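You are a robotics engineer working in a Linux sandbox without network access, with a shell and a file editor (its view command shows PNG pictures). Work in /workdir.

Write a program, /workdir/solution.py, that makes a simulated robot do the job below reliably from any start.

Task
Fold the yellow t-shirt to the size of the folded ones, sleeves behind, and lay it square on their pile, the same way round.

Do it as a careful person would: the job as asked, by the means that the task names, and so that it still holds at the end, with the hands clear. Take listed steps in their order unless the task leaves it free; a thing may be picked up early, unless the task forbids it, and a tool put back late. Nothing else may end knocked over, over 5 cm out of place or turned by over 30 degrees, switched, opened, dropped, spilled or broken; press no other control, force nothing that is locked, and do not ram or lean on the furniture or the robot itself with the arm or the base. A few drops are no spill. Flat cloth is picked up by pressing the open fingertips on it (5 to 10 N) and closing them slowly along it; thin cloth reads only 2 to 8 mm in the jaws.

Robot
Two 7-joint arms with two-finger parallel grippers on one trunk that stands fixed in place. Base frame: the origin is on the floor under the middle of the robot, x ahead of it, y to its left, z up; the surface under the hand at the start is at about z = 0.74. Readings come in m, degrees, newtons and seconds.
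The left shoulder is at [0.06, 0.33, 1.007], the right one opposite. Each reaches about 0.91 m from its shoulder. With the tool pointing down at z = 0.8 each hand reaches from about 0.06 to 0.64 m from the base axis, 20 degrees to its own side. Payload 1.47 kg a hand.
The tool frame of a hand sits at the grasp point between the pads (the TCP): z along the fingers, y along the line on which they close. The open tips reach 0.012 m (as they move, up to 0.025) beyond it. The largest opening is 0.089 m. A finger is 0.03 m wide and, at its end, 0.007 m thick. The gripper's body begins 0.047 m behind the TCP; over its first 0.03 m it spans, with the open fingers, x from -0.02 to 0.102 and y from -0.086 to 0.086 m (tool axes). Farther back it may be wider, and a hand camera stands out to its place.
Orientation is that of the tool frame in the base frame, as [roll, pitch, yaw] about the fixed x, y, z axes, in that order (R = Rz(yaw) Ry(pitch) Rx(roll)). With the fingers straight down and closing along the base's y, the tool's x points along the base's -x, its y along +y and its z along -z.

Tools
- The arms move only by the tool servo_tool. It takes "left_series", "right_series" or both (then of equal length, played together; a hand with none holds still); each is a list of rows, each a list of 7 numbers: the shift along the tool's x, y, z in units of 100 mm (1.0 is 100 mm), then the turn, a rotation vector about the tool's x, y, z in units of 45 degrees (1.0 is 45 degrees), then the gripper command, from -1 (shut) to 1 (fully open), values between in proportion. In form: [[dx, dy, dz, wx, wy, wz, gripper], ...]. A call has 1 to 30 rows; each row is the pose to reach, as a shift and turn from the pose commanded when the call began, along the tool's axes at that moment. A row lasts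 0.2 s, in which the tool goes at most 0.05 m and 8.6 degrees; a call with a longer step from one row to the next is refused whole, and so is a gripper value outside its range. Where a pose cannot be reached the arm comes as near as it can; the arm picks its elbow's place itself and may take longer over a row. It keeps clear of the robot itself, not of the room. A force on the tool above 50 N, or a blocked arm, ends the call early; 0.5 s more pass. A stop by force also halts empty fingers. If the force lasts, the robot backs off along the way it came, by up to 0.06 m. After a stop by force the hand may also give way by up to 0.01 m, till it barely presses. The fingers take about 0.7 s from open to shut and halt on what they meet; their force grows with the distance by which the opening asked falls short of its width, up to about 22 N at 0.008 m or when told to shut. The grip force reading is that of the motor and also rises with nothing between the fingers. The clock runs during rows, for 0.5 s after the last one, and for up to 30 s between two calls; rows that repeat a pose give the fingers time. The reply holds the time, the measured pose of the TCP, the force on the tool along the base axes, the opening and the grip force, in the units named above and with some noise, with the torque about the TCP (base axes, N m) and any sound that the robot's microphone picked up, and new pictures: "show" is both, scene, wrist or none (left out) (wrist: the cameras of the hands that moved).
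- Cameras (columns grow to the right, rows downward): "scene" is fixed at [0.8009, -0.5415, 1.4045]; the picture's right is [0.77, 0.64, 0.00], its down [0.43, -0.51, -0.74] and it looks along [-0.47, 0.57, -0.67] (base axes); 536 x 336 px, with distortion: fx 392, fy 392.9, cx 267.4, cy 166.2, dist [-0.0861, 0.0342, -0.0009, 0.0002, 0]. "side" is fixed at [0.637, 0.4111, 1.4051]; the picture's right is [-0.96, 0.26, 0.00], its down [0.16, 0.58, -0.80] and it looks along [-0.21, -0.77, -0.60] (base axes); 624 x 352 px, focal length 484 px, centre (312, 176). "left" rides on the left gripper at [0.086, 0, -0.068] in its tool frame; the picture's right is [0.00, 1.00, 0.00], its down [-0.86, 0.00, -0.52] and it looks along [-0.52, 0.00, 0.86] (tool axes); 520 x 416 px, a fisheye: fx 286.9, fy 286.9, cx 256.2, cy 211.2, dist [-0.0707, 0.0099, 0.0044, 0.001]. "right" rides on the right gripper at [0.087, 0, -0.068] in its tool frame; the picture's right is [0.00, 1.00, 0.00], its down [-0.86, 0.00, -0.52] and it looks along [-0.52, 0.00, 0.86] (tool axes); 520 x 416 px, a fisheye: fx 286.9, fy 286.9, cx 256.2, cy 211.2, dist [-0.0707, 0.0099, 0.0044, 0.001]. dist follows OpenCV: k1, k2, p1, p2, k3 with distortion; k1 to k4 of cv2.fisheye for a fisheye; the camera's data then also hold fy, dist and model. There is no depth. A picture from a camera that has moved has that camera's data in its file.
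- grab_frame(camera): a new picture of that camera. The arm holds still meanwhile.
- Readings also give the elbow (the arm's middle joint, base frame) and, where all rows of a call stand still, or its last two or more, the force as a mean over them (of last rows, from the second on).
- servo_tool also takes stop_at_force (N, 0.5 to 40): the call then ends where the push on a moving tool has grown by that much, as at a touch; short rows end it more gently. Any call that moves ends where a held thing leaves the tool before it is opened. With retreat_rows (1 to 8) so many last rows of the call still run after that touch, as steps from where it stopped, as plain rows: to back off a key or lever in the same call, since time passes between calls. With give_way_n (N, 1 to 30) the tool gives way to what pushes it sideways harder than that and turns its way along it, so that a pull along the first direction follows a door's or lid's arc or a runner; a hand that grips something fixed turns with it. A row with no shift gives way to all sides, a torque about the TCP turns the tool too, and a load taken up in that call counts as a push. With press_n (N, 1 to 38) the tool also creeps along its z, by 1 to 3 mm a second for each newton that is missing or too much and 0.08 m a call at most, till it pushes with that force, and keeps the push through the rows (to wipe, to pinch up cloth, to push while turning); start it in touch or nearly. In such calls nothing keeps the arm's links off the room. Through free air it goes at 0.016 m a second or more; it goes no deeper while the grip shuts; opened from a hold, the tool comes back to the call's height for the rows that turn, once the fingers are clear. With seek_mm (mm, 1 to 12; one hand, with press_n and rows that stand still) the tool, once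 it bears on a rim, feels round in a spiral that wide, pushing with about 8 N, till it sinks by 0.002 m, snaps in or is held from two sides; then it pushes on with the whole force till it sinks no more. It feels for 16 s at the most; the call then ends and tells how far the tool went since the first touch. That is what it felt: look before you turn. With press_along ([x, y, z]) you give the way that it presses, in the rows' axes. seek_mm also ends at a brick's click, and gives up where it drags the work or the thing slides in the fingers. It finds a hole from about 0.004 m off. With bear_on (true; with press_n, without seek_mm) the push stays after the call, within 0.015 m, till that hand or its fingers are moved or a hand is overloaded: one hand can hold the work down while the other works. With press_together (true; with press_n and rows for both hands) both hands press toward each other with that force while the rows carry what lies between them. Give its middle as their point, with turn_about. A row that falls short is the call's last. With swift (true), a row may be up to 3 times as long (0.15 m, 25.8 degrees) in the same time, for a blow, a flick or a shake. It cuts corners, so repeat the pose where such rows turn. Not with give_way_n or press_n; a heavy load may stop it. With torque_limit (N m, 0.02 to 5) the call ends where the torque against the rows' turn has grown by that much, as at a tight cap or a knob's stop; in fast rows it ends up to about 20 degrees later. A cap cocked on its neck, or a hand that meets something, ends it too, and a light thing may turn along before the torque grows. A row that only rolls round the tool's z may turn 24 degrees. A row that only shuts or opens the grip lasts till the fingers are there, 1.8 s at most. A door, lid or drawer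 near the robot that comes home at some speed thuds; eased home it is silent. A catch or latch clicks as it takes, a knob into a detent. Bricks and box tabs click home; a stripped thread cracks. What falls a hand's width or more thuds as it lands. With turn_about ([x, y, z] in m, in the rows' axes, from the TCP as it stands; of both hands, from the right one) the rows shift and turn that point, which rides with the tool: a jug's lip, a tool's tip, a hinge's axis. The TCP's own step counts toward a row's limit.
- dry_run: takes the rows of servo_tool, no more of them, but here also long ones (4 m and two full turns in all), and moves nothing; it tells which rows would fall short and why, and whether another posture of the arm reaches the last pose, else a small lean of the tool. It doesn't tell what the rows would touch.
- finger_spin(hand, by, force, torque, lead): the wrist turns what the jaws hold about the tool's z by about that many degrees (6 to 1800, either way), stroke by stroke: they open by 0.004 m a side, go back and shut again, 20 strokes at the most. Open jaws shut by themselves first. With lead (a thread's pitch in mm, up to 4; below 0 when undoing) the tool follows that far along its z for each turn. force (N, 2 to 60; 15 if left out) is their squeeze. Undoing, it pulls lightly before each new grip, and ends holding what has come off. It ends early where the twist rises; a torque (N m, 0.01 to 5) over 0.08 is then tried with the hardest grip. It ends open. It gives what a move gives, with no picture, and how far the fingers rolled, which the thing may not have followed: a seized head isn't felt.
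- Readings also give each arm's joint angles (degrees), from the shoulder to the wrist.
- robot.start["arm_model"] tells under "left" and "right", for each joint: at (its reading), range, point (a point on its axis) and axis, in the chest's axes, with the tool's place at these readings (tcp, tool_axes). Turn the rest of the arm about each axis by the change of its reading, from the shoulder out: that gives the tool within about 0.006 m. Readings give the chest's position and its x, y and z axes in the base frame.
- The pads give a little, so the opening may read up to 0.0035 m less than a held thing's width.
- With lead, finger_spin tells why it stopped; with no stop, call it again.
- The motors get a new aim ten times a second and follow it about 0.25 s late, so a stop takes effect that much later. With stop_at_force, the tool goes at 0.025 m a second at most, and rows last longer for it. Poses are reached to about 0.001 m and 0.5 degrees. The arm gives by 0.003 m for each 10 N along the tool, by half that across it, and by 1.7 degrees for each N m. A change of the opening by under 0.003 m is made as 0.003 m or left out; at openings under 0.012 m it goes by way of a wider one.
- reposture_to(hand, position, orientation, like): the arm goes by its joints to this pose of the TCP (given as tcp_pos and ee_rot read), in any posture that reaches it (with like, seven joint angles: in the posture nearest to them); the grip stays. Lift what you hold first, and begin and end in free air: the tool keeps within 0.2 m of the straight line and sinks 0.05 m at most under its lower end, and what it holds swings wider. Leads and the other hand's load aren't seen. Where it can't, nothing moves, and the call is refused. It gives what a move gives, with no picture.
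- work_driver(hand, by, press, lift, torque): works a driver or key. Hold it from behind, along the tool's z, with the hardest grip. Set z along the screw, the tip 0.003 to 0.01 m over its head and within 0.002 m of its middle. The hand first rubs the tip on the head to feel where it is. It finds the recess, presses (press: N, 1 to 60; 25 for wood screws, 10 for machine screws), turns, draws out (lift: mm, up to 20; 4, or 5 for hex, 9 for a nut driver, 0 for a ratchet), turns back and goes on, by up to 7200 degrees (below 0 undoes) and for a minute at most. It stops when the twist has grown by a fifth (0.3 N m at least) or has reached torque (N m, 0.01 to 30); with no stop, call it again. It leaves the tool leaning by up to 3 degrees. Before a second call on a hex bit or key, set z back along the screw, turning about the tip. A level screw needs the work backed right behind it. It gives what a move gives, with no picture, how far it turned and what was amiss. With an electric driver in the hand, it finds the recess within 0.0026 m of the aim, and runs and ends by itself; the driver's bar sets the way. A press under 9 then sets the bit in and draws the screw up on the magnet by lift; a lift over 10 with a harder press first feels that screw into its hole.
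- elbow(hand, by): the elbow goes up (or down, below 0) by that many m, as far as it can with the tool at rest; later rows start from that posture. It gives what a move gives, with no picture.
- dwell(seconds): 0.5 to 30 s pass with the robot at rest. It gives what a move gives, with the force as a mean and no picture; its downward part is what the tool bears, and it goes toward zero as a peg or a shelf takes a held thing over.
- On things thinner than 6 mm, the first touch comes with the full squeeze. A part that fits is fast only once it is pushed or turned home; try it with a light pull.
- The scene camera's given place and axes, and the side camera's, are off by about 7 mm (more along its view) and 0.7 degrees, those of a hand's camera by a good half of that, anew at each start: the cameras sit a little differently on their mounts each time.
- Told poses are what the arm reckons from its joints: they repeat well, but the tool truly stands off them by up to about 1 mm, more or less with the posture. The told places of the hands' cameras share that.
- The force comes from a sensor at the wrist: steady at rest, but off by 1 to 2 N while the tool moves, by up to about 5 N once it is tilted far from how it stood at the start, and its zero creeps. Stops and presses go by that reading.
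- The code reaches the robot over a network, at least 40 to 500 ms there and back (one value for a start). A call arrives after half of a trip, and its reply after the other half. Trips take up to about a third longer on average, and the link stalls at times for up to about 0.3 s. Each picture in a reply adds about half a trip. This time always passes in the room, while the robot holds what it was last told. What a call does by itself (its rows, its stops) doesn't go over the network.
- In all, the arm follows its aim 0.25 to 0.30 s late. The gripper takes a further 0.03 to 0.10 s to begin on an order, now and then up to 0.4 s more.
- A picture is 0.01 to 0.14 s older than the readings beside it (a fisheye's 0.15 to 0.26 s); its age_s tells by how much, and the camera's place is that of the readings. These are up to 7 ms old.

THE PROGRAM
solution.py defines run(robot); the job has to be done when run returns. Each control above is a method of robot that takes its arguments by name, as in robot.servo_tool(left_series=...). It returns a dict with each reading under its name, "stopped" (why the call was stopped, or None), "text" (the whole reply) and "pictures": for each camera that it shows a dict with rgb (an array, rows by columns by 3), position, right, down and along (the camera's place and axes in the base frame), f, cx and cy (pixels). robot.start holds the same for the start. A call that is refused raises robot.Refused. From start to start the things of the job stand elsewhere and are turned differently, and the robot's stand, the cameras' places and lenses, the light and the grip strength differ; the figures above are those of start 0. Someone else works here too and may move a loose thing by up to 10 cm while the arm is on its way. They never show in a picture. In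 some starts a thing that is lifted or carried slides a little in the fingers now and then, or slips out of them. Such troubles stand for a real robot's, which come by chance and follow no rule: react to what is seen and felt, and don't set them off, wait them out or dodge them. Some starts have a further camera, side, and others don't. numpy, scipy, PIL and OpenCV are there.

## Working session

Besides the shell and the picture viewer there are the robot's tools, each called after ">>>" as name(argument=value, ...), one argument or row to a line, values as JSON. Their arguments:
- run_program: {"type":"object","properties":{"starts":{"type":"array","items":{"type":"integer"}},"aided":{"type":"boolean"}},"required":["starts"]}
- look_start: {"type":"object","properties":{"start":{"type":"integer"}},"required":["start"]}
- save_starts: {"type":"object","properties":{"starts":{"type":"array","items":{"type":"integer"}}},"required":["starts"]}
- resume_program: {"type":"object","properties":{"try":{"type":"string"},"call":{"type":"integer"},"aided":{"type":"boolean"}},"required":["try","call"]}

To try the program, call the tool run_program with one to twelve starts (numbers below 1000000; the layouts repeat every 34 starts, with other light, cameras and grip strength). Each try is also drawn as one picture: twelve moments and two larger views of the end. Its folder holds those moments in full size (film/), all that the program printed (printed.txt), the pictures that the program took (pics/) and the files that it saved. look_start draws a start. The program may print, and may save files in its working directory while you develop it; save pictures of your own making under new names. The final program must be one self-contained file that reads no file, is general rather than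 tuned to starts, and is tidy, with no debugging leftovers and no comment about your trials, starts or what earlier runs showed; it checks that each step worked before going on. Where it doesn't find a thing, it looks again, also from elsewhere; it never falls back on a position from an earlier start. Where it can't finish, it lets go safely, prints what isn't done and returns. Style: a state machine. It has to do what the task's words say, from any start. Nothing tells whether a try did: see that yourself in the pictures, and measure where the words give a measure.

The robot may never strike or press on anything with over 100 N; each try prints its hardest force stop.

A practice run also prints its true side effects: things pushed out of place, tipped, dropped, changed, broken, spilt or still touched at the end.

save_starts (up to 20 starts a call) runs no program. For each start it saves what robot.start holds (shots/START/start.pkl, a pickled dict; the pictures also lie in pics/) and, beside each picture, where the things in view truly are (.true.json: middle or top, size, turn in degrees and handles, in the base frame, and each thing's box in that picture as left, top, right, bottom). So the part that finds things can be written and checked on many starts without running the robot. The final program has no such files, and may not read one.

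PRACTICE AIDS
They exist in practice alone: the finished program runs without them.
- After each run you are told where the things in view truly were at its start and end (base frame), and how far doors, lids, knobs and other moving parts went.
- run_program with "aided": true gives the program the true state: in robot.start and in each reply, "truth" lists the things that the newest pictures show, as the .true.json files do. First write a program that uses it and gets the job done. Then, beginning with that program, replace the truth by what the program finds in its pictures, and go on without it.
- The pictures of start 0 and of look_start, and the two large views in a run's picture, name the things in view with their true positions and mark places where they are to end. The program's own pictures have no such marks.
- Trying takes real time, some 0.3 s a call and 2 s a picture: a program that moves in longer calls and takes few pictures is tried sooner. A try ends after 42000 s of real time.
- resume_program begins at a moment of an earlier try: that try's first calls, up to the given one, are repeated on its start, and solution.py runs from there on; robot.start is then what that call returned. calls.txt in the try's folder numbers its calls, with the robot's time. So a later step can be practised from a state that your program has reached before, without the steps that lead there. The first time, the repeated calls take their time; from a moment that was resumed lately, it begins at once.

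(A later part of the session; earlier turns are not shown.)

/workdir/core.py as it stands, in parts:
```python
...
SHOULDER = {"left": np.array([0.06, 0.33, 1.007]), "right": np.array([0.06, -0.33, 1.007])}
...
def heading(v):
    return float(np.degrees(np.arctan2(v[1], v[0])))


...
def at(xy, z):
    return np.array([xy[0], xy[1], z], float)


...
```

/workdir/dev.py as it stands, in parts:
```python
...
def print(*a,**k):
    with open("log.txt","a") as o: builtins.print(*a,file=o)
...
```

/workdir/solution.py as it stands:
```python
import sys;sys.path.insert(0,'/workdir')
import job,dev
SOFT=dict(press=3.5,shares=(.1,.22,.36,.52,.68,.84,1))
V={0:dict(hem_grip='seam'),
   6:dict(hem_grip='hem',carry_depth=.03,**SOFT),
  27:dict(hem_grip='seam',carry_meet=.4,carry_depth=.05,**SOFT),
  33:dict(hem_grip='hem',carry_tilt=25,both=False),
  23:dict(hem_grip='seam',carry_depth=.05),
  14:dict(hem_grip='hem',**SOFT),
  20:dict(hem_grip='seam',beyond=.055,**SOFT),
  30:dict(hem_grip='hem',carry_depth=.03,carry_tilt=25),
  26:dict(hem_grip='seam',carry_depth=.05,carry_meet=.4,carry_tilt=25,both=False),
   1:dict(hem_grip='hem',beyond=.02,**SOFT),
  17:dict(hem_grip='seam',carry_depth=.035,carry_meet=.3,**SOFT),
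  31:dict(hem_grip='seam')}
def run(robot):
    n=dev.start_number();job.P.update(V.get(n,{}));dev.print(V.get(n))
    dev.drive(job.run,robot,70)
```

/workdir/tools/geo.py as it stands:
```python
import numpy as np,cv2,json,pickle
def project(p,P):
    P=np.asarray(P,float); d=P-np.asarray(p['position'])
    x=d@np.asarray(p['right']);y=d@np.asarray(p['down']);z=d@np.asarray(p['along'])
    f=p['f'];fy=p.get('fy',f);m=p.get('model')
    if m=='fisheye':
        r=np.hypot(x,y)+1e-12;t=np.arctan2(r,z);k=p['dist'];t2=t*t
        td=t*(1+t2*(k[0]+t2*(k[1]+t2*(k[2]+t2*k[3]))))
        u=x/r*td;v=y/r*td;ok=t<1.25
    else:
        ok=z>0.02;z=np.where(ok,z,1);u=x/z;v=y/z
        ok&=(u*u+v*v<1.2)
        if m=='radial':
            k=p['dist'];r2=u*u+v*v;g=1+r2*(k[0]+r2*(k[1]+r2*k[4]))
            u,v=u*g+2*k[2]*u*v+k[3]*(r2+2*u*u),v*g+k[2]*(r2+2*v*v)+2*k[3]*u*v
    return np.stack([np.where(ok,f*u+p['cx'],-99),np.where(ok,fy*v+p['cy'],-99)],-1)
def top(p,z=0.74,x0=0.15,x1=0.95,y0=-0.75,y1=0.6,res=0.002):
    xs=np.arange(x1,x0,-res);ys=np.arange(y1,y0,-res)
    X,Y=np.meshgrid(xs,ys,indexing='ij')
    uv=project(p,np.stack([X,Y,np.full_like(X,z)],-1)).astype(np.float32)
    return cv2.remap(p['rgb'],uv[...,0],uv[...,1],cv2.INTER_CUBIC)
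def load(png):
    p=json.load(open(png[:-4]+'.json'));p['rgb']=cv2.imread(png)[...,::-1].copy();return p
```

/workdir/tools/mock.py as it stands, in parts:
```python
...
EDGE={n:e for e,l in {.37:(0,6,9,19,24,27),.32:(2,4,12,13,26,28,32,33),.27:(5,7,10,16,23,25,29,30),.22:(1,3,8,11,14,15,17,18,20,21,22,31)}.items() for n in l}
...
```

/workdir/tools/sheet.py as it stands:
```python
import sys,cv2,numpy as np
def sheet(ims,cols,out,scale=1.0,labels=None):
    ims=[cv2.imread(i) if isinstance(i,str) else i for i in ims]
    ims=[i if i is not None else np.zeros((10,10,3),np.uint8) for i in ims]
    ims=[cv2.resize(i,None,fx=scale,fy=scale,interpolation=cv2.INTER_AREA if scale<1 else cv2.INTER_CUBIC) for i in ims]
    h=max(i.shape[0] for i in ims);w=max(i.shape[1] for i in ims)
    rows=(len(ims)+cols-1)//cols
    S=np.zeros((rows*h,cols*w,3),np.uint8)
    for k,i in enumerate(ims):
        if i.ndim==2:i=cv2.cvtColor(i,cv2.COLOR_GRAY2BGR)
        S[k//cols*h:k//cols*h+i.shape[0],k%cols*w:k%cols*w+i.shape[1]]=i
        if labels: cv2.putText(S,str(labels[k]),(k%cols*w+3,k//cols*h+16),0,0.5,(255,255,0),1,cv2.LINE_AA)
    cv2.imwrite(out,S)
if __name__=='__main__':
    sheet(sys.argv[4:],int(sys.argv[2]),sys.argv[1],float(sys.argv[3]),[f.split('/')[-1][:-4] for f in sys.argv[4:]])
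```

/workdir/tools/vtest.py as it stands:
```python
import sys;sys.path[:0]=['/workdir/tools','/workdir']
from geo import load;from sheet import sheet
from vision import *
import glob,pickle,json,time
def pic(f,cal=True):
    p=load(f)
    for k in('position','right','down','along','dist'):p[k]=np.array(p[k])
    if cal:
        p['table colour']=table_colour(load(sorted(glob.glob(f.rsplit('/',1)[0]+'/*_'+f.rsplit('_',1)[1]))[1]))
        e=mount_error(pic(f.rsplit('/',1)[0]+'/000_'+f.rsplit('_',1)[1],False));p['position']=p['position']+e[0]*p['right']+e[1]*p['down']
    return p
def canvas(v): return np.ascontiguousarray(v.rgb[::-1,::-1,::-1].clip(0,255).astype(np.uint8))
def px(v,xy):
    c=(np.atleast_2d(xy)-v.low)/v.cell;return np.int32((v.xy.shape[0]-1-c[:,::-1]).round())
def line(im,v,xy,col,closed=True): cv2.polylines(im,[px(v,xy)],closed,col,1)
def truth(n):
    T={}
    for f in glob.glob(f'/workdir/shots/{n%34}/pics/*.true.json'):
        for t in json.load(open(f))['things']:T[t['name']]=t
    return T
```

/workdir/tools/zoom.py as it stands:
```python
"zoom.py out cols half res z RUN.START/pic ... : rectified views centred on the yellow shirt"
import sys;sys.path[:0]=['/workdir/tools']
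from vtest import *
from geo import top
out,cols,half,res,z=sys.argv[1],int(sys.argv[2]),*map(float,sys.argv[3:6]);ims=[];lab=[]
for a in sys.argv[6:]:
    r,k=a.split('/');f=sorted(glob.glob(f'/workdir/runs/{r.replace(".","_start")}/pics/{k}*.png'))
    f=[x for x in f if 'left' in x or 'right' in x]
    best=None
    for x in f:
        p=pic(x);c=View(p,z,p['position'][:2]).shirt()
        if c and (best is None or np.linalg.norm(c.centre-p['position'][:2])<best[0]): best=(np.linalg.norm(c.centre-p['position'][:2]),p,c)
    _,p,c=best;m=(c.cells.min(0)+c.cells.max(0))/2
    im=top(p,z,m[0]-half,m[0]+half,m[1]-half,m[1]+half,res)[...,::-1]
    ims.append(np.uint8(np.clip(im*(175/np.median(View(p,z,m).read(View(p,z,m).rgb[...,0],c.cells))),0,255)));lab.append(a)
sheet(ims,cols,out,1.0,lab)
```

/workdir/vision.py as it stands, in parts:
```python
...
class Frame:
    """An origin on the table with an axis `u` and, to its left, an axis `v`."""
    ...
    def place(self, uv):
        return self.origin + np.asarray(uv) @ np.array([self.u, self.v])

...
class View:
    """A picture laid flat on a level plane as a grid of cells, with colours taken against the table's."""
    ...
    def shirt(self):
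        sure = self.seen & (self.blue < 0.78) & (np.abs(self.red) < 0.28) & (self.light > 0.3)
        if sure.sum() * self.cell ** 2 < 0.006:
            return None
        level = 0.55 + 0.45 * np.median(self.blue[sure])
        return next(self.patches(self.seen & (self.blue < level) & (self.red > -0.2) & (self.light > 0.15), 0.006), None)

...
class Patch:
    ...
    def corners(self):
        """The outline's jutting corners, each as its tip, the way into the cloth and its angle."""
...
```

```bash
cd /workdir && python3 tools/zoom.py v/a.png 4 0.27 0.0014 0.745 008.14/034 008.14/043 008.14/071 008.14/083 008.33/034 008.33/043 008.33/069 008.33/081
```

```text
(no output)
```

View /workdir/v/a.png

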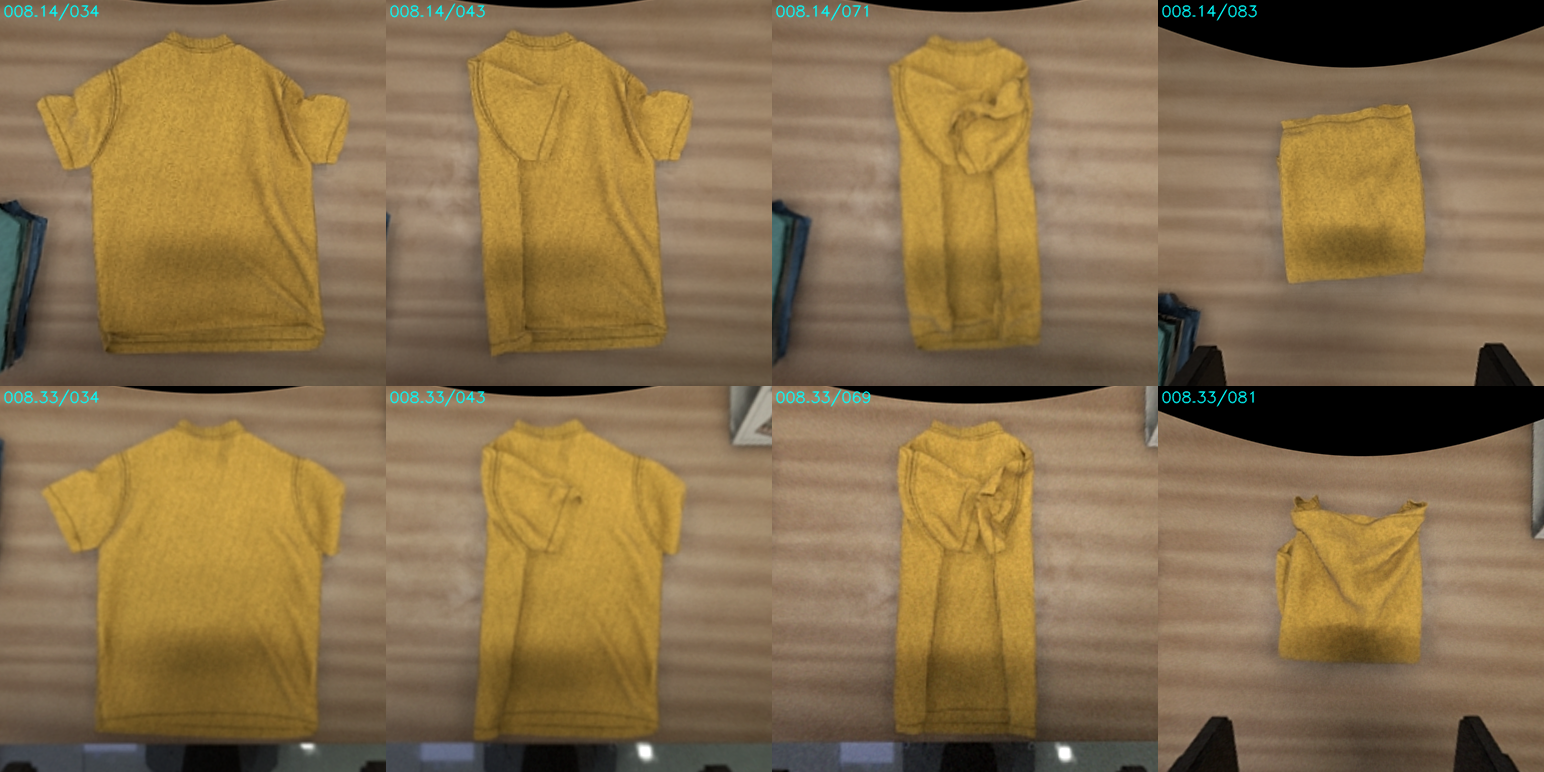

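```bash
cd /workdir && cat > /tmp/r.py <<'E'
import sys,json,glob,numpy as np
sys.path[:0]=['/workdir','/workdir/tools']
from vision import *
from mock import EDGE
rows=[]
for n in range(34):
    T={}
    for f in glob.glob(f'/workdir/shots/{n}/pics/000_*.true.json'):
        for t in json.load(open(f))['things']:T[t['name']]=t
    t=T['folded teal t-shirt'];p=Frame(t['centre'][:2],t['yaw']+90)
    d=lambda u,v,z,h='right':np.linalg.norm(at(p.place([u,v]),z)-SHOULDER[h])
    rows.append((d(.075,-.075,.82),n,*p.origin,p.angle,d(-.085,.093,.97),d(-.09,.06,.82),d(.11,-.075,1.0),d(.075,.075,.82,'left'),EDGE[n],T.get('caddy stopper',{'centre':[0,-.7]})['centre'][1],*T['yellow t-shirt']['centre'][:2]))
print('  U_end  n  x y ang  Sp_start S_end foldhold_start leftU edge stop heap')
for r in sorted(rows): print(' '.join(f'{x:6.2f}' if k not in(1,4) else f'{x:4.0f}' for k,x in enumerate(r)))
E
python3 /tmp/r.py; grep -h "^lay" runs/008_start{14,33,6}/log.txt | cut -c1-220
```

```text
  U_end  n  x y ang  Sp_start S_end foldhold_start leftU edge stop heap
  0.63   30   0.52   0.11  -24   0.70   0.69   0.62   0.62   0.27  -0.70   0.66  -0.30
  0.66    8   0.48   0.18  -16   0.72   0.72   0.65   0.56   0.22  -0.71   0.47  -0.20
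  0.68   31   0.48   0.19   -8   0.71   0.71   0.67   0.54   0.22  -0.76   0.53  -0.31
  0.72   29   0.49   0.15   29   0.61   0.61   0.73   0.51   0.27  -0.66   0.59  -0.10
  0.73   14   0.41   0.32   -6   0.80   0.79   0.72   0.47   0.22  -0.56   0.46  -0.03
  0.73   16   0.53   0.18    7   0.70   0.69   0.74   0.57   0.27  -0.70   0.63  -0.20
  0.74    4   0.56   0.23  -21   0.81   0.80   0.73   0.63   0.32  -0.70   0.66  -0.15
  0.75   22   0.48   0.27    1   0.77   0.76   0.75   0.52   0.22  -0.61   0.55  -0.06
  0.75   20   0.43   0.28   13   0.74   0.73   0.75   0.47   0.22  -0.66   0.50  -0.10
  0.75   26   0.60   0.14   -4   0.73   0.73   0.75   0.66   0.32  -0.70   0.65  -0.25
  0.76   28   0.56   0.23   -7   0.79   0.78   0.76   0.61   0.32  -0.70   0.62  -0.18
  0.77    2   0.55   0.17   22   0.67   0.67   0.78   0.57   0.32  -0.70   0.65  -0.28
  0.77    7   0.59   0.18   -3   0.76   0.76   0.77   0.65   0.27  -0.70   0.61  -0.16
  0.78    5   0.48   0.29    9   0.77   0.77   0.78   0.52   0.27  -0.70   0.61  -0.12
  0.78    1   0.51   0.25   18   0.73   0.73   0.79   0.53   0.22  -0.66   0.47  -0.21
  0.80   12   0.54   0.31   -9   0.85   0.84   0.79   0.60   0.32  -0.61   0.65  -0.10
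  0.80    9   0.57   0.30  -15   0.87   0.86   0.80   0.63   0.37  -0.70   0.61  -0.02
  0.81   10   0.50   0.27   31   0.71   0.71   0.82   0.51   0.27  -0.70   0.51  -0.23
  0.82    3   0.56   0.34  -23   0.92   0.91   0.81   0.63   0.22  -0.56   0.56  -0.08
  0.82   27   0.57   0.20   31   0.69   0.70   0.83   0.57   0.37  -0.61   0.61  -0.15
  0.82   21   0.47   0.42  -22   0.95   0.93   0.81   0.56   0.22  -0.70   0.50   0.11
  0.82    6   0.58   0.32  -15   0.89   0.88   0.82   0.64   0.37  -0.70   0.61  -0.04
  0.83   11   0.52   0.42  -27   0.97   0.95   0.82   0.60   0.22  -0.56   0.55  -0.01
  0.85   17   0.52   0.37    2   0.87   0.86   0.85   0.57   0.22  -0.46   0.48   0.08
  0.86   15   0.51   0.34   30   0.78   0.78   0.88   0.52   0.22  -0.70   0.47  -0.03
  0.87   19   0.54   0.36   12   0.85   0.84   0.88   0.58   0.37  -0.70   0.61  -0.11
  0.87   25   0.61   0.38  -22   0.97   0.96   0.87   0.68   0.27  -0.70   0.61  -0.02
  0.88   23   0.56   0.33   26   0.80   0.80   0.89   0.57   0.27  -0.51   0.50   0.01
  0.89   24   0.64   0.26   20   0.80   0.80   0.90   0.65   0.37  -0.66   0.64  -0.16
  0.91   13   0.67   0.32   -4   0.92   0.91   0.91   0.71   0.32  -0.56   0.57  -0.03
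  0.93   18   0.52   0.41   34   0.84   0.84   0.95   0.55   0.22  -0.70   0.53   0.08
  0.94    0   0.68   0.26   31   0.80   0.81   0.95   0.67   0.37  -0.70   0.64  -0.17
  0.96   33   0.67   0.39   -1   0.97   0.96   0.96   0.72   0.32  -0.46   0.55   0.09
  1.04   32   0.59   0.51   28   0.97   0.96   1.05   0.65   0.32  -0.70   0.61   0.15
lay [0.29 0.  ] 0.0 0.42 {'left': ([0.464, 0.095], 286, 270, [0.0, 0.0]), 'right': ([0.516, -0.127], -241, -270, [0.0, 0.0])}
lay [0.325 0.   ] 0.0 0.435 {'left': ([0.623, 0.089], 247, 270, [-4.0, 2.0]), 'right': ([0.512, -0.169], -293, -270, [-4.0, 2.0])}
lay [0.35 0.  ] 0.0 0.42 {'left': ([0.579, 0.196], 273, 270, [0.0, 0.0]), 'right': ([0.586, -0.027], -250, -270, [0.0, 0.0])}
lay [0.365 0.   ] 0.0 0.435 {'left': ([0.649, 0.109], 255, 270, [-4.0, 1.0]), 'right': ([0.574, -0.143], -285, -270, [-4.0, 1.0])}
lay [ 0.394 -0.01 ] 0.0 0.42 {'left': ([0.627, 0.071], 284, 270, [0.0, 0.0]), 'right': ([0.67, -0.152], -243, -270, [0.0, 0.0])}
lay [ 0.409 -0.05 ] 0.0 0.435 {'left': ([0.688, 0.089], 252, 270, [-2.0, 0.0]), 'right': ([0.61, -0.16], -288, -270, [-4.0, 1.0])}
lay [ 0.409 -0.05 ] 0.0 0.435 {'left': ([0.413, 0.082], 268, 270, [4.0, -0.0]), 'right': ([0.41, -0.188], -272, -270, [4.0, -0.0])}
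```

```bash
cd /workdir && ls runs/008_start14/pics | grep png | tail -16 | tr '\n' ' '; ls runs/008_start33/pics | grep png | tail -14 | tr '\n' ' '; python3 tools/sheet.py v/a.png 3 0.85 $(ls runs/008_start14/pics/*{scene,side}.png | sort | tail -6) $(ls runs/008_start33/pics/*{scene,side}.png 2>/dev/null| sort | tail -3)
```

```text
080_left.png 080_right.png 081_left.png 083_left.png 085_left.png 086_left.png 088_left.png 091_left.png 091_scene.png 092_left.png 092_scene.png 093_left.png 093_scene.png 095_left.png 096_left.png 096_scene.png 081_right.png 083_left.png 083_right.png 084_left.png 087_left.png 089_left.png 089_scene.png 090_left.png 090_scene.png 091_left.png 091_scene.png 093_left.png 094_left.png 094_scene.png 
```

View /workdir/v/a.png

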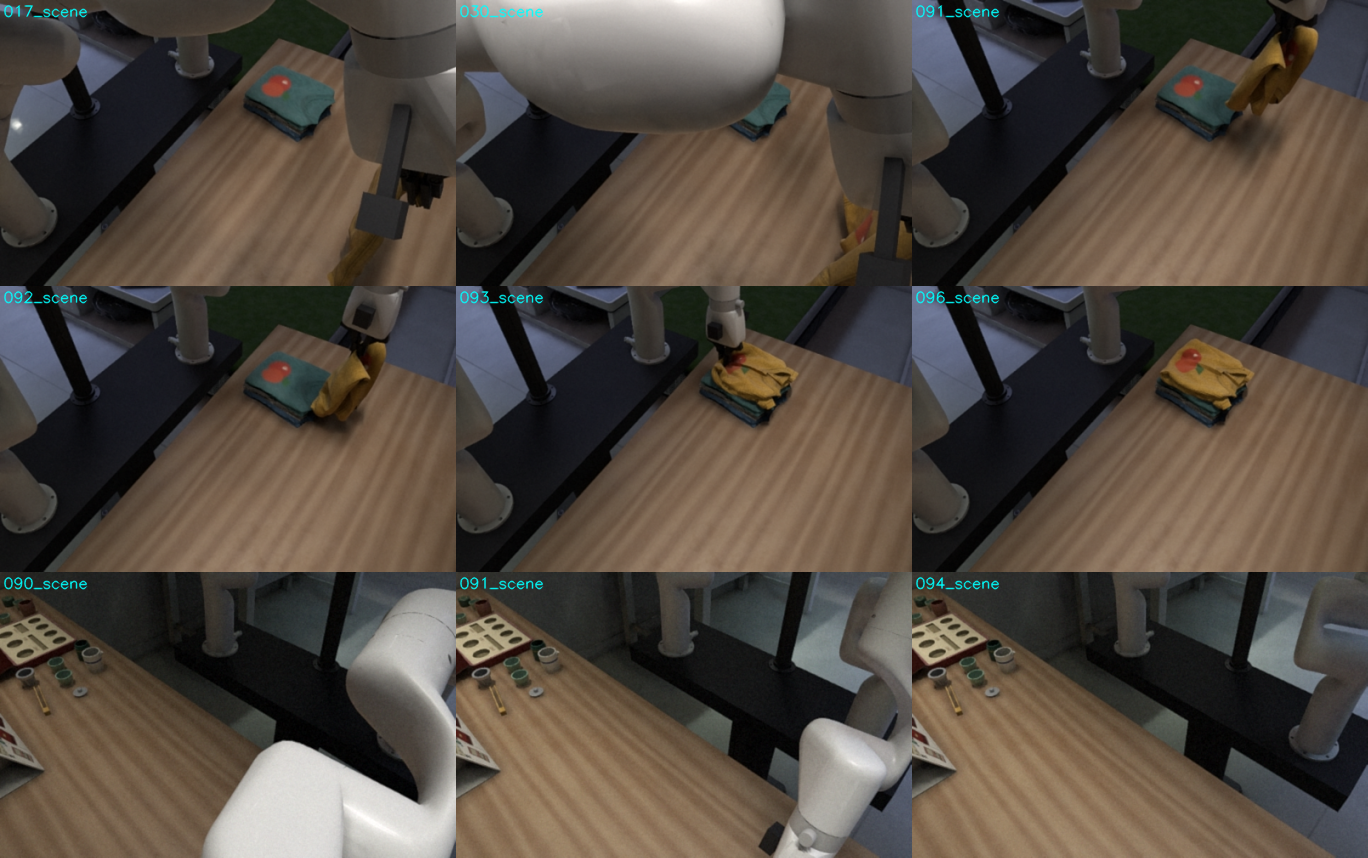

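```bash
cd /workdir
cat tools/vtest.py; python3 - <<'E'
import sys;sys.path[:0]=['/workdir/tools','/workdir']
from vtest import *
from geo import top
import glob
ims=[];lab=[]
for n in (14,33,6,0,1,17,20,23):
    f=[x for x in glob.glob(f'/workdir/runs/008_start{n}/pics/009_*.png')][0]
    p=pic(f);c=View(p,.744,p['position'][:2]).shirt();m=c.centre;h=.19;res=.001
    im=top(p,.744,m[0]-h,m[0]+h,m[1]-h,m[1]+h,res)[...,::-1].copy()
    print(n,m.round(3),[((t-m).round(3).tolist(),round(heading(i)),round(a)) for t,i,a in c.corners()])
    for t,i,a in c.corners():
        q=(int((m[1]+h-t[1])/res),int((m[0]+h-t[0])/res));cv2.circle(im,q,5,(255,0,0),1);cv2.putText(im,str(round(a)),(q[0]+6,q[1]),0,.4,(255,255,255),1)
    ims.append(im);lab.append(n)
sheet(ims,4,'/workdir/v/a.png',1.0,lab)
E
```

```text
import sys;sys.path[:0]=['/workdir/tools','/workdir']
from geo import load;from sheet import sheet
from vision import *
import glob,pickle,json,time
def pic(f,cal=True):
    p=load(f)
    for k in('position','right','down','along','dist'):p[k]=np.array(p[k])
    if cal:
        p['table colour']=table_colour(load(sorted(glob.glob(f.rsplit('/',1)[0]+'/*_'+f.rsplit('_',1)[1]))[1]))
        e=mount_error(pic(f.rsplit('/',1)[0]+'/000_'+f.rsplit('_',1)[1],False));p['position']=p['position']+e[0]*p['right']+e[1]*p['down']
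    return p
def canvas(v): return np.ascontiguousarray(v.rgb[::-1,::-1,::-1].clip(0,255).astype(np.uint8))
def px(v,xy):
    c=(np.atleast_2d(xy)-v.low)/v.cell;return np.int32((v.xy.shape[0]-1-c[:,::-1]).round())
def line(im,v,xy,col,closed=True): cv2.polylines(im,[px(v,xy)],closed,col,1)
def truth(n):
    T={}
    for f in glob.glob(f'/workdir/shots/{n%34}/pics/*.true.json'):
        for t in json.load(open(f))['things']:T[t['name']]=t
    return T
14 [ 0.456 -0.02 ] [([-0.007, 0.136], -72, 99), ([0.077, -0.118], 122, 116), ([0.001, -0.114], 77, 127), ([-0.097, 0.054], -37, 136)]
33 [0.548 0.088] [([0.018, 0.133], -81, 99), ([0.048, -0.13], 105, 116), ([-0.023, -0.11], 65, 125), ([-0.085, 0.07], -46, 135)]
6 [ 0.614 -0.043] [([-0.002, 0.136], -74, 99), ([0.074, -0.12], 123, 115), ([-0.007, -0.112], 73, 129), ([-0.099, 0.052], -32, 136)]
0 [ 0.632 -0.173] [([-0.035, 0.131], -62, 97), ([0.101, -0.095], 139, 114), ([0.023, -0.111], 88, 126), ([-0.108, 0.024], -16, 137)]
1 [ 0.472 -0.203] [([-0.021, 0.135], -69, 97), ([0.089, -0.108], 129, 117), ([0.005, -0.111], 79, 133), ([-0.104, 0.037], -25, 138)]
17 [0.477 0.081] [([-0.028, 0.133], -65, 94), ([0.092, -0.103], 130, 114), ([0.011, -0.109], 83, 133), ([-0.102, 0.039], -29, 136)]
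20 [ 0.505 -0.098] [([0.001, 0.134], -76, 101), ([0.066, -0.122], 116, 115), ([-0.011, -0.112], 71, 126), ([-0.094, 0.057], -36, 135)]
23 [0.498 0.011] [([0.003, 0.134], -77, 99), ([0.068, -0.12], 119, 116), ([-0.01, -0.11], 72, 128), ([-0.093, 0.058], -38, 137), ([-0.077, -0.066], 51, 144)]
```

View /workdir/v/a.png

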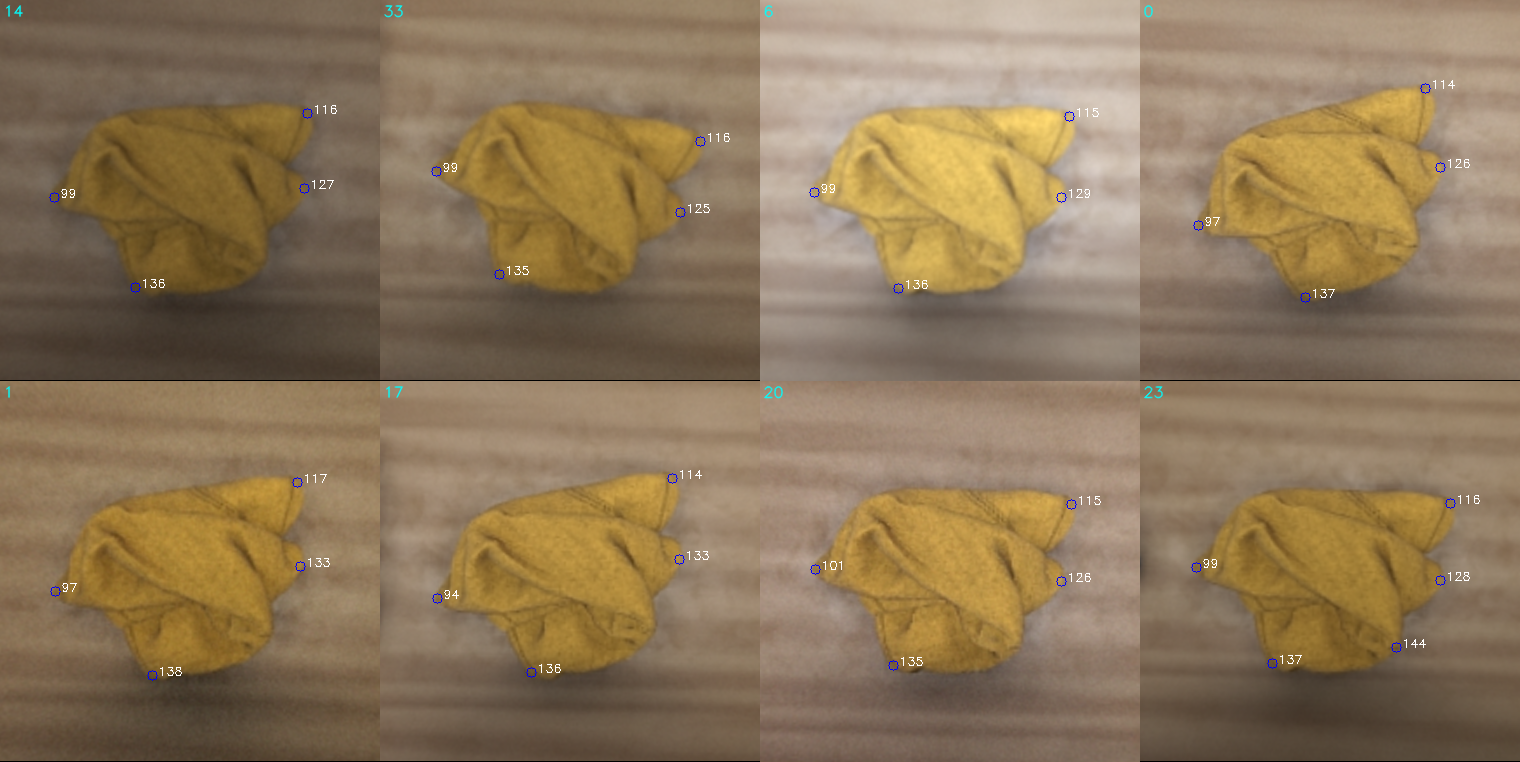

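```bash
cd /workdir && python3 - <<'E'
import sys;sys.path[:0]=['/workdir/tools','/workdir']
from vtest import *
from geo import top
import glob
print(json.dumps(truth(14)['yellow t-shirt']))
ims=[];lab=[]
for n,k in ((6,'009'),(14,'009')):
    f=[x for x in glob.glob(f'/workdir/runs/008_start{n}/pics/{k}_*.png')][0]
    p=pic(f);c=View(p,.744,p['position'][:2]).shirt();m=c.centre;h=.17;res=.00045
    im=top(p,.75,m[0]-h,m[0]+h,m[1]-h,m[1]+h,res)[...,::-1].copy()
    im=np.uint8(np.clip(im*(200/np.percentile(im[...,2],90)),0,255))
    T=truth(n)['yellow t-shirt']
    for name,t in [*enumerate(T['own_corners']),('neck',T['neck'])]:
        q=(int((m[1]+h-t[1])/res),int((m[0]+h-t[0])/res));cv2.circle(im,q,5,(255,0,0),1);cv2.putText(im,f'{name} z{t[2]:.3f}',(q[0]+6,q[1]),0,.5,(255,255,255),1)
    ims.append(im);lab.append(n)
sheet(ims,2,'/workdir/v/a.png',1.0,lab)
E
sed -n 1,106p exp.py | grep -n "V=\|pair\|PAIR" | head; ls runs | grep 005 | tr '\n' ' '
```

```text
{"name": "yellow t-shirt", "centre": [0.458, -0.028, 0.766], "corners": [[0.513, 0.072, 0.748], [0.356, 0.029, 0.745], [0.375, -0.087, 0.763], [0.536, -0.138, 0.747]], "top_z": 0.813, "own_corners": [[0.474, -0.038, 0.741], [0.452, 0.025, 0.741], [0.438, 0.065, 0.745], [0.508, -0.113, 0.741]], "lies_open": 0.24, "neck": [0.481, 0.084, 0.741], "box": [73, 52, 248, 198]}
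005_start0 005_start1 005_start10 005_start14 005_start15 005_start17 005_start20 005_start21 005_start22 005_start24 005_start3 005_start8 
```

View /workdir/v/a.png

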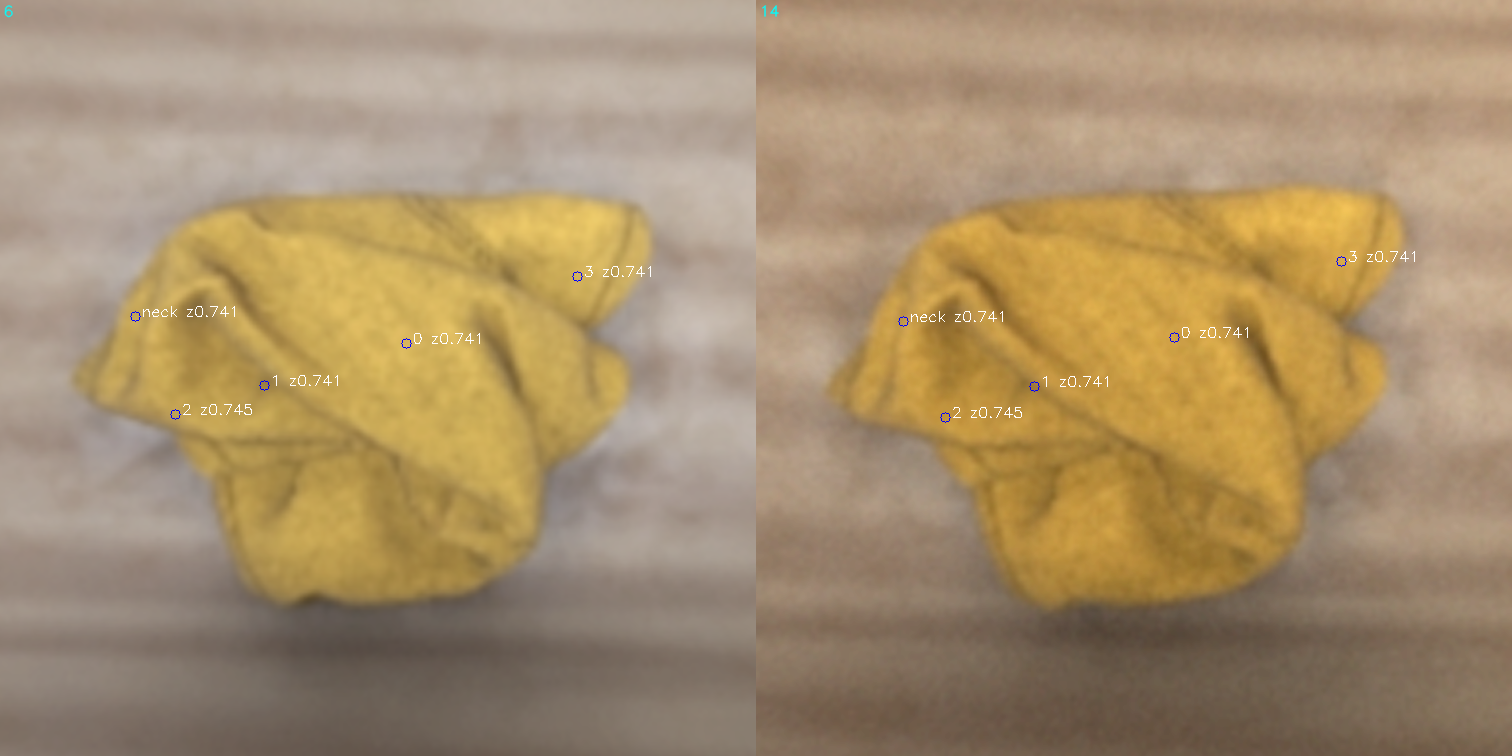

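```bash
cd /workdir && cat runs/005_start1/solution.py | head -60; for d in runs/005_start*; do echo $d $(ls $d/pics | grep -c png) $(grep -h -i -E "taut|gap|pair" $d/log.txt $d/printed.txt 2>/dev/null | head -4 | cut -c1-120); done
```

```text
import sys;sys.path.insert(0,'/workdir')
from exp import *
#start: (table edge, y centre, pair, way1, way2, relax, speed, mode)
V={1:(.22,-.17,'B',180,180,.01,.04,'pos'),8:(.22,-.21,'B',0,0,.03,.04,'press'),10:(.22,-.15,'N',180,180,.03,.03,'pos'),14:(.22,-.08,'N',0,0,.01,.045,'press'),
   15:(.22,-.03,'B',180,-90,.03,.04,'pos'),20:(.22,-.14,'N',180,90,.03,.04,'pos'),17:(.22,0.,'B',0,180,.05,.04,'pos'),21:(.22,0.,'N',180,-90,.05,.025,'press'),
   3:(.22,-.08,'B',180,-135,.02,.04,'pos'),22:(.22,-.12,'N',0,-45,.02,.04,'pos'),0:(.37,-.15,'B',0,180,.03,.04,'pos'),24:(.37,-.15,'N',0,0,.03,.04,'pos')}
def run(robot):
    n=start_number();edge,yc,pair,w1,w2,relax,speed,mode=V[n];print(V[n])
    R=Logged(robot);A=Arms(R)
    sh=R.shirt;c=np.array(sh['centre'][:2]);a=heading(np.array(sh['neck'][:2])-c)-85
    def T(q):
        d=np.array(q)-[0.471,-0.211];return c+direction(a)*d[0]+normal(direction(a))*d[1]
    S={'A':(T([0.549,-0.299]),135+a),'B':(T([0.376,-0.168]),-10+a),'N':(T([0.449,-0.101]),-75+a)}
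    look(A,c)
    mid=np.array([edge+0.24,yc])
    for k,w in enumerate((w1,w2)):
        if k==0: spots=[S['A'],S[pair]]
        else:
            sh=R.shirt;o=np.array(sh['own_corners'])[:,:2];cc=np.array(sh['centre'][:2]);print(sh)
            spots=[]
            for q in o[2:]:
                inw=unit(np.array(sh['neck'][:2])*0.5+cc*0.5-q);spots.append((q+inw*0.012,heading(inw)))
        if not spread(A,R,spots,mid+direction(w)*0.19,w,relax,speed,mode):break
        look(A,mid);look(A,mid,'left',0.35)
    print(R.shirt)
runs/005_start0 17 taut 0.385 taut 0.397
runs/005_start1 17 taut 0.401 taut 0.442
runs/005_start10 17 taut 0.285 taut 0.355
runs/005_start14 17 taut 0.285 taut 0.366
runs/005_start15 17 taut 0.393 taut 0.394
runs/005_start17 17 taut 0.388 taut 0.392
runs/005_start20 5
runs/005_start21 17 taut 0.287 taut 0.344
runs/005_start22 17 taut 0.275 taut 0.351
runs/005_start24 5
runs/005_start3 17 taut 0.395 taut 0.425
runs/005_start8 5
```

```bash
cd /workdir && ls runs/005_start1/pics | grep png | tr '\n' ' '; python3 tools/zoom.py v/a.png 5 0.27 0.0018 0.745 005.1/004 005.15/004 005.3/004 005.0/004 005.17/004 005.10/004 005.21/004 005.14/004 005.22/004 2>&1 | tail -3; grep -h "own_corners" runs/005_start{1,15,0}/log.txt runs/005_start{1,15,0}/printed.txt 2>/dev/null| cut -c1-420
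```

```text
000_left.png 000_right.png 000_scene.png 000_side.png 003_right.png 011_left.png 011_right.png 011_scene.png 012_scene.png 016_right.png 018_left.png 026_left.png 026_right.png 026_scene.png 027_scene.png 030_right.png 033_left.png     _,p,c=best;m=(c.cells.min(0)+c.cells.max(0))/2
    ^^^^^
TypeError: cannot unpack non-iterable NoneType object
{'name': 'yellow t-shirt', 'centre': [0.365, -0.171, 0.747], 'corners': [[0.593, -0.066, 0.744], [0.24, 0.019, 0.742], [0.255, -0.378, 0.75], [0.527, -0.285, 0.747]], 'top_z': 0.781, 'own_corners': [[0.386, -0.097, 0.742], [0.327, 0.049, 0.743], [0.593, -0.076, 0.746], [0.272, -0.351, 0.747]], 'lies_open': 0.66, 'neck': [0.474, -0.306, 0.746]}
{'name': 'yellow t-shirt', 'centre': [0.348, -0.217, 0.746], 'corners': [[0.552, -0.077, 0.748], [0.262, 0.04, 0.751], [0.257, -0.427, 0.754], [0.53, -0.37, 0.75]], 'top_z': 0.78, 'own_corners': [[0.53, -0.37, 0.75], [0.548, -0.084, 0.742], [0.266, 0.032, 0.756], [0.278, -0.405, 0.757]], 'lies_open': 0.68, 'neck': [0.344, -0.207, 0.746]}
{'name': 'yellow t-shirt', 'centre': [0.366, -0.02, 0.748], 'corners': [[0.257, 0.17, 0.754], [0.252, -0.221, 0.755], [0.521, -0.144, 0.756], [0.598, 0.071, 0.744]], 'top_z': 0.78, 'own_corners': [[0.387, 0.06, 0.742], [0.335, 0.173, 0.742], [0.598, 0.061, 0.746], [0.275, -0.196, 0.748]], 'lies_open': 0.63, 'neck': [0.469, -0.162, 0.744]}
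{'name': 'yellow t-shirt', 'centre': [0.398, 0.18, 0.759], 'corners': [[0.248, 0.228, 0.747], [0.218, 0.157, 0.744], [0.604, 0.16, 0.746], [0.641, 0.221, 0.747]], 'top_z': 0.797, 'own_corners': [[0.217, 0.175, 0.741], [0.488, 0.207, 0.741], [0.638, 0.207, 0.753], [0.232, 0.161, 0.752]], 'lies_open': 0.31, 'neck': [0.42, 0.092, 0.742]}
{'name': 'yellow t-shirt', 'centre': [0.718, -0.15, 0.75], 'corners': [[0.814, 0.038, 0.743], [0.5, -0.066, 0.747], [0.577, -0.286, 0.742], [0.815, -0.329, 0.766]], 'top_z': 0.787, 'own_corners': [[0.674, -0.049, 0.762], [0.819, 0.029, 0.742], [0.499, -0.076, 0.747], [0.804, -0.302, 0.757]], 'lies_open': 0.56, 'neck': [0.63, -0.303, 0.746]}
{'name': 'yellow t-shirt', 'centre': [0.504, -0.203, 0.746], 'corners': [[0.412, 0.046, 0.748], [0.391, -0.377, 0.766], [0.681, -0.372, 0.742], [0.728, -0.073, 0.747]], 'top_z': 0.781, 'own_corners': [[0.681, -0.363, 0.749], [0.724, -0.081, 0.742], [0.41, 0.037, 0.749], [0.399, -0.353, 0.753]], 'lies_open': 0.78, 'neck': [0.357, -0.201, 0.705]}
```

```bash
cd /workdir && python3 tools/zoom.py v/a.png 5 0.27 0.0018 0.745 005.1/016 005.15/016 005.3/016 005.0/016 005.17/016 005.10/016 005.21/016 005.14/016 005.22/016 2>&1 | tail -3
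```

```text
    _,p,c=best;m=(c.cells.min(0)+c.cells.max(0))/2
    ^^^^^
TypeError: cannot unpack non-iterable NoneType object
```

View /workdir/v/a.png

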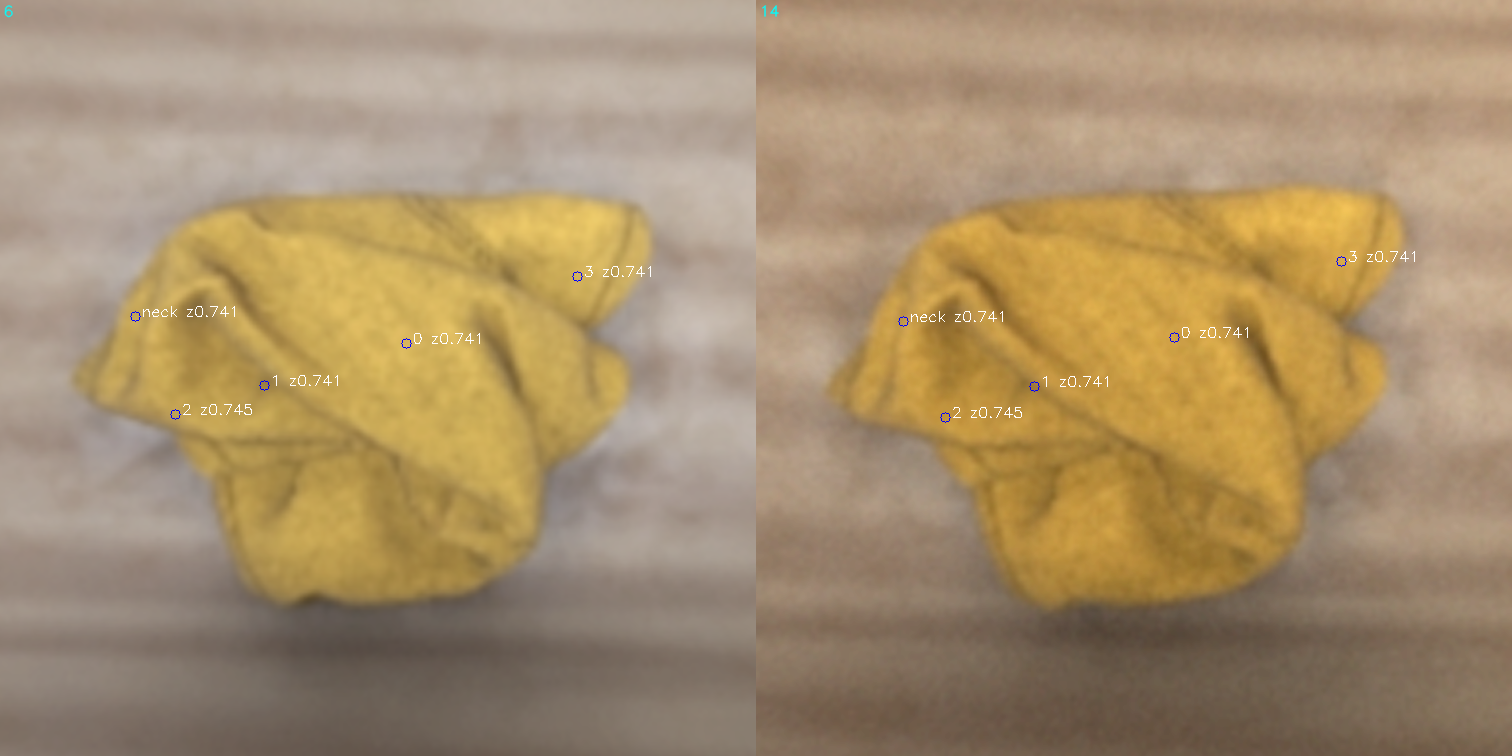

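```bash
cd /workdir && python3 - <<'E'
import sys;sys.path[:0]=['/workdir/tools','/workdir']
from vtest import *
from geo import top
ims=[];lab=[]
for n in (1,15,3,0,17,10,21,14,22):
    d=f'/workdir/runs/005_start{n}'
    fs=sorted(glob.glob(d+'/pics/*_left.png')+glob.glob(d+'/pics/*_right.png'))
    f=fs[5];p=load(f);m=np.array(p['position'][:2]);h=.3
    print(n,f[-14:],np.round(p['position'],2))
    im=top(p,.745,m[0]-h-.05,m[0]+h-.05,m[1]-h,m[1]+h,.002)[...,::-1].copy();ims.append(im);lab.append(n)
sheet(ims,5,'/workdir/v/a.png',1.0,lab)
E
```

```text
1 /016_right.png [ 0.46 -0.17  1.24]
15 /015_right.png [ 0.46 -0.03  1.24]
3 /016_right.png [ 0.46 -0.08  1.24]
0 /015_right.png [ 0.61 -0.15  1.24]
17 /014_right.png [ 0.46 -0.    1.24]
10 /015_right.png [ 0.46 -0.15  1.24]
21 /015_right.png [0.46 0.   1.24]
14 /016_right.png [ 0.46 -0.08  1.24]
22 /015_right.png [ 0.46 -0.12  1.24]
```

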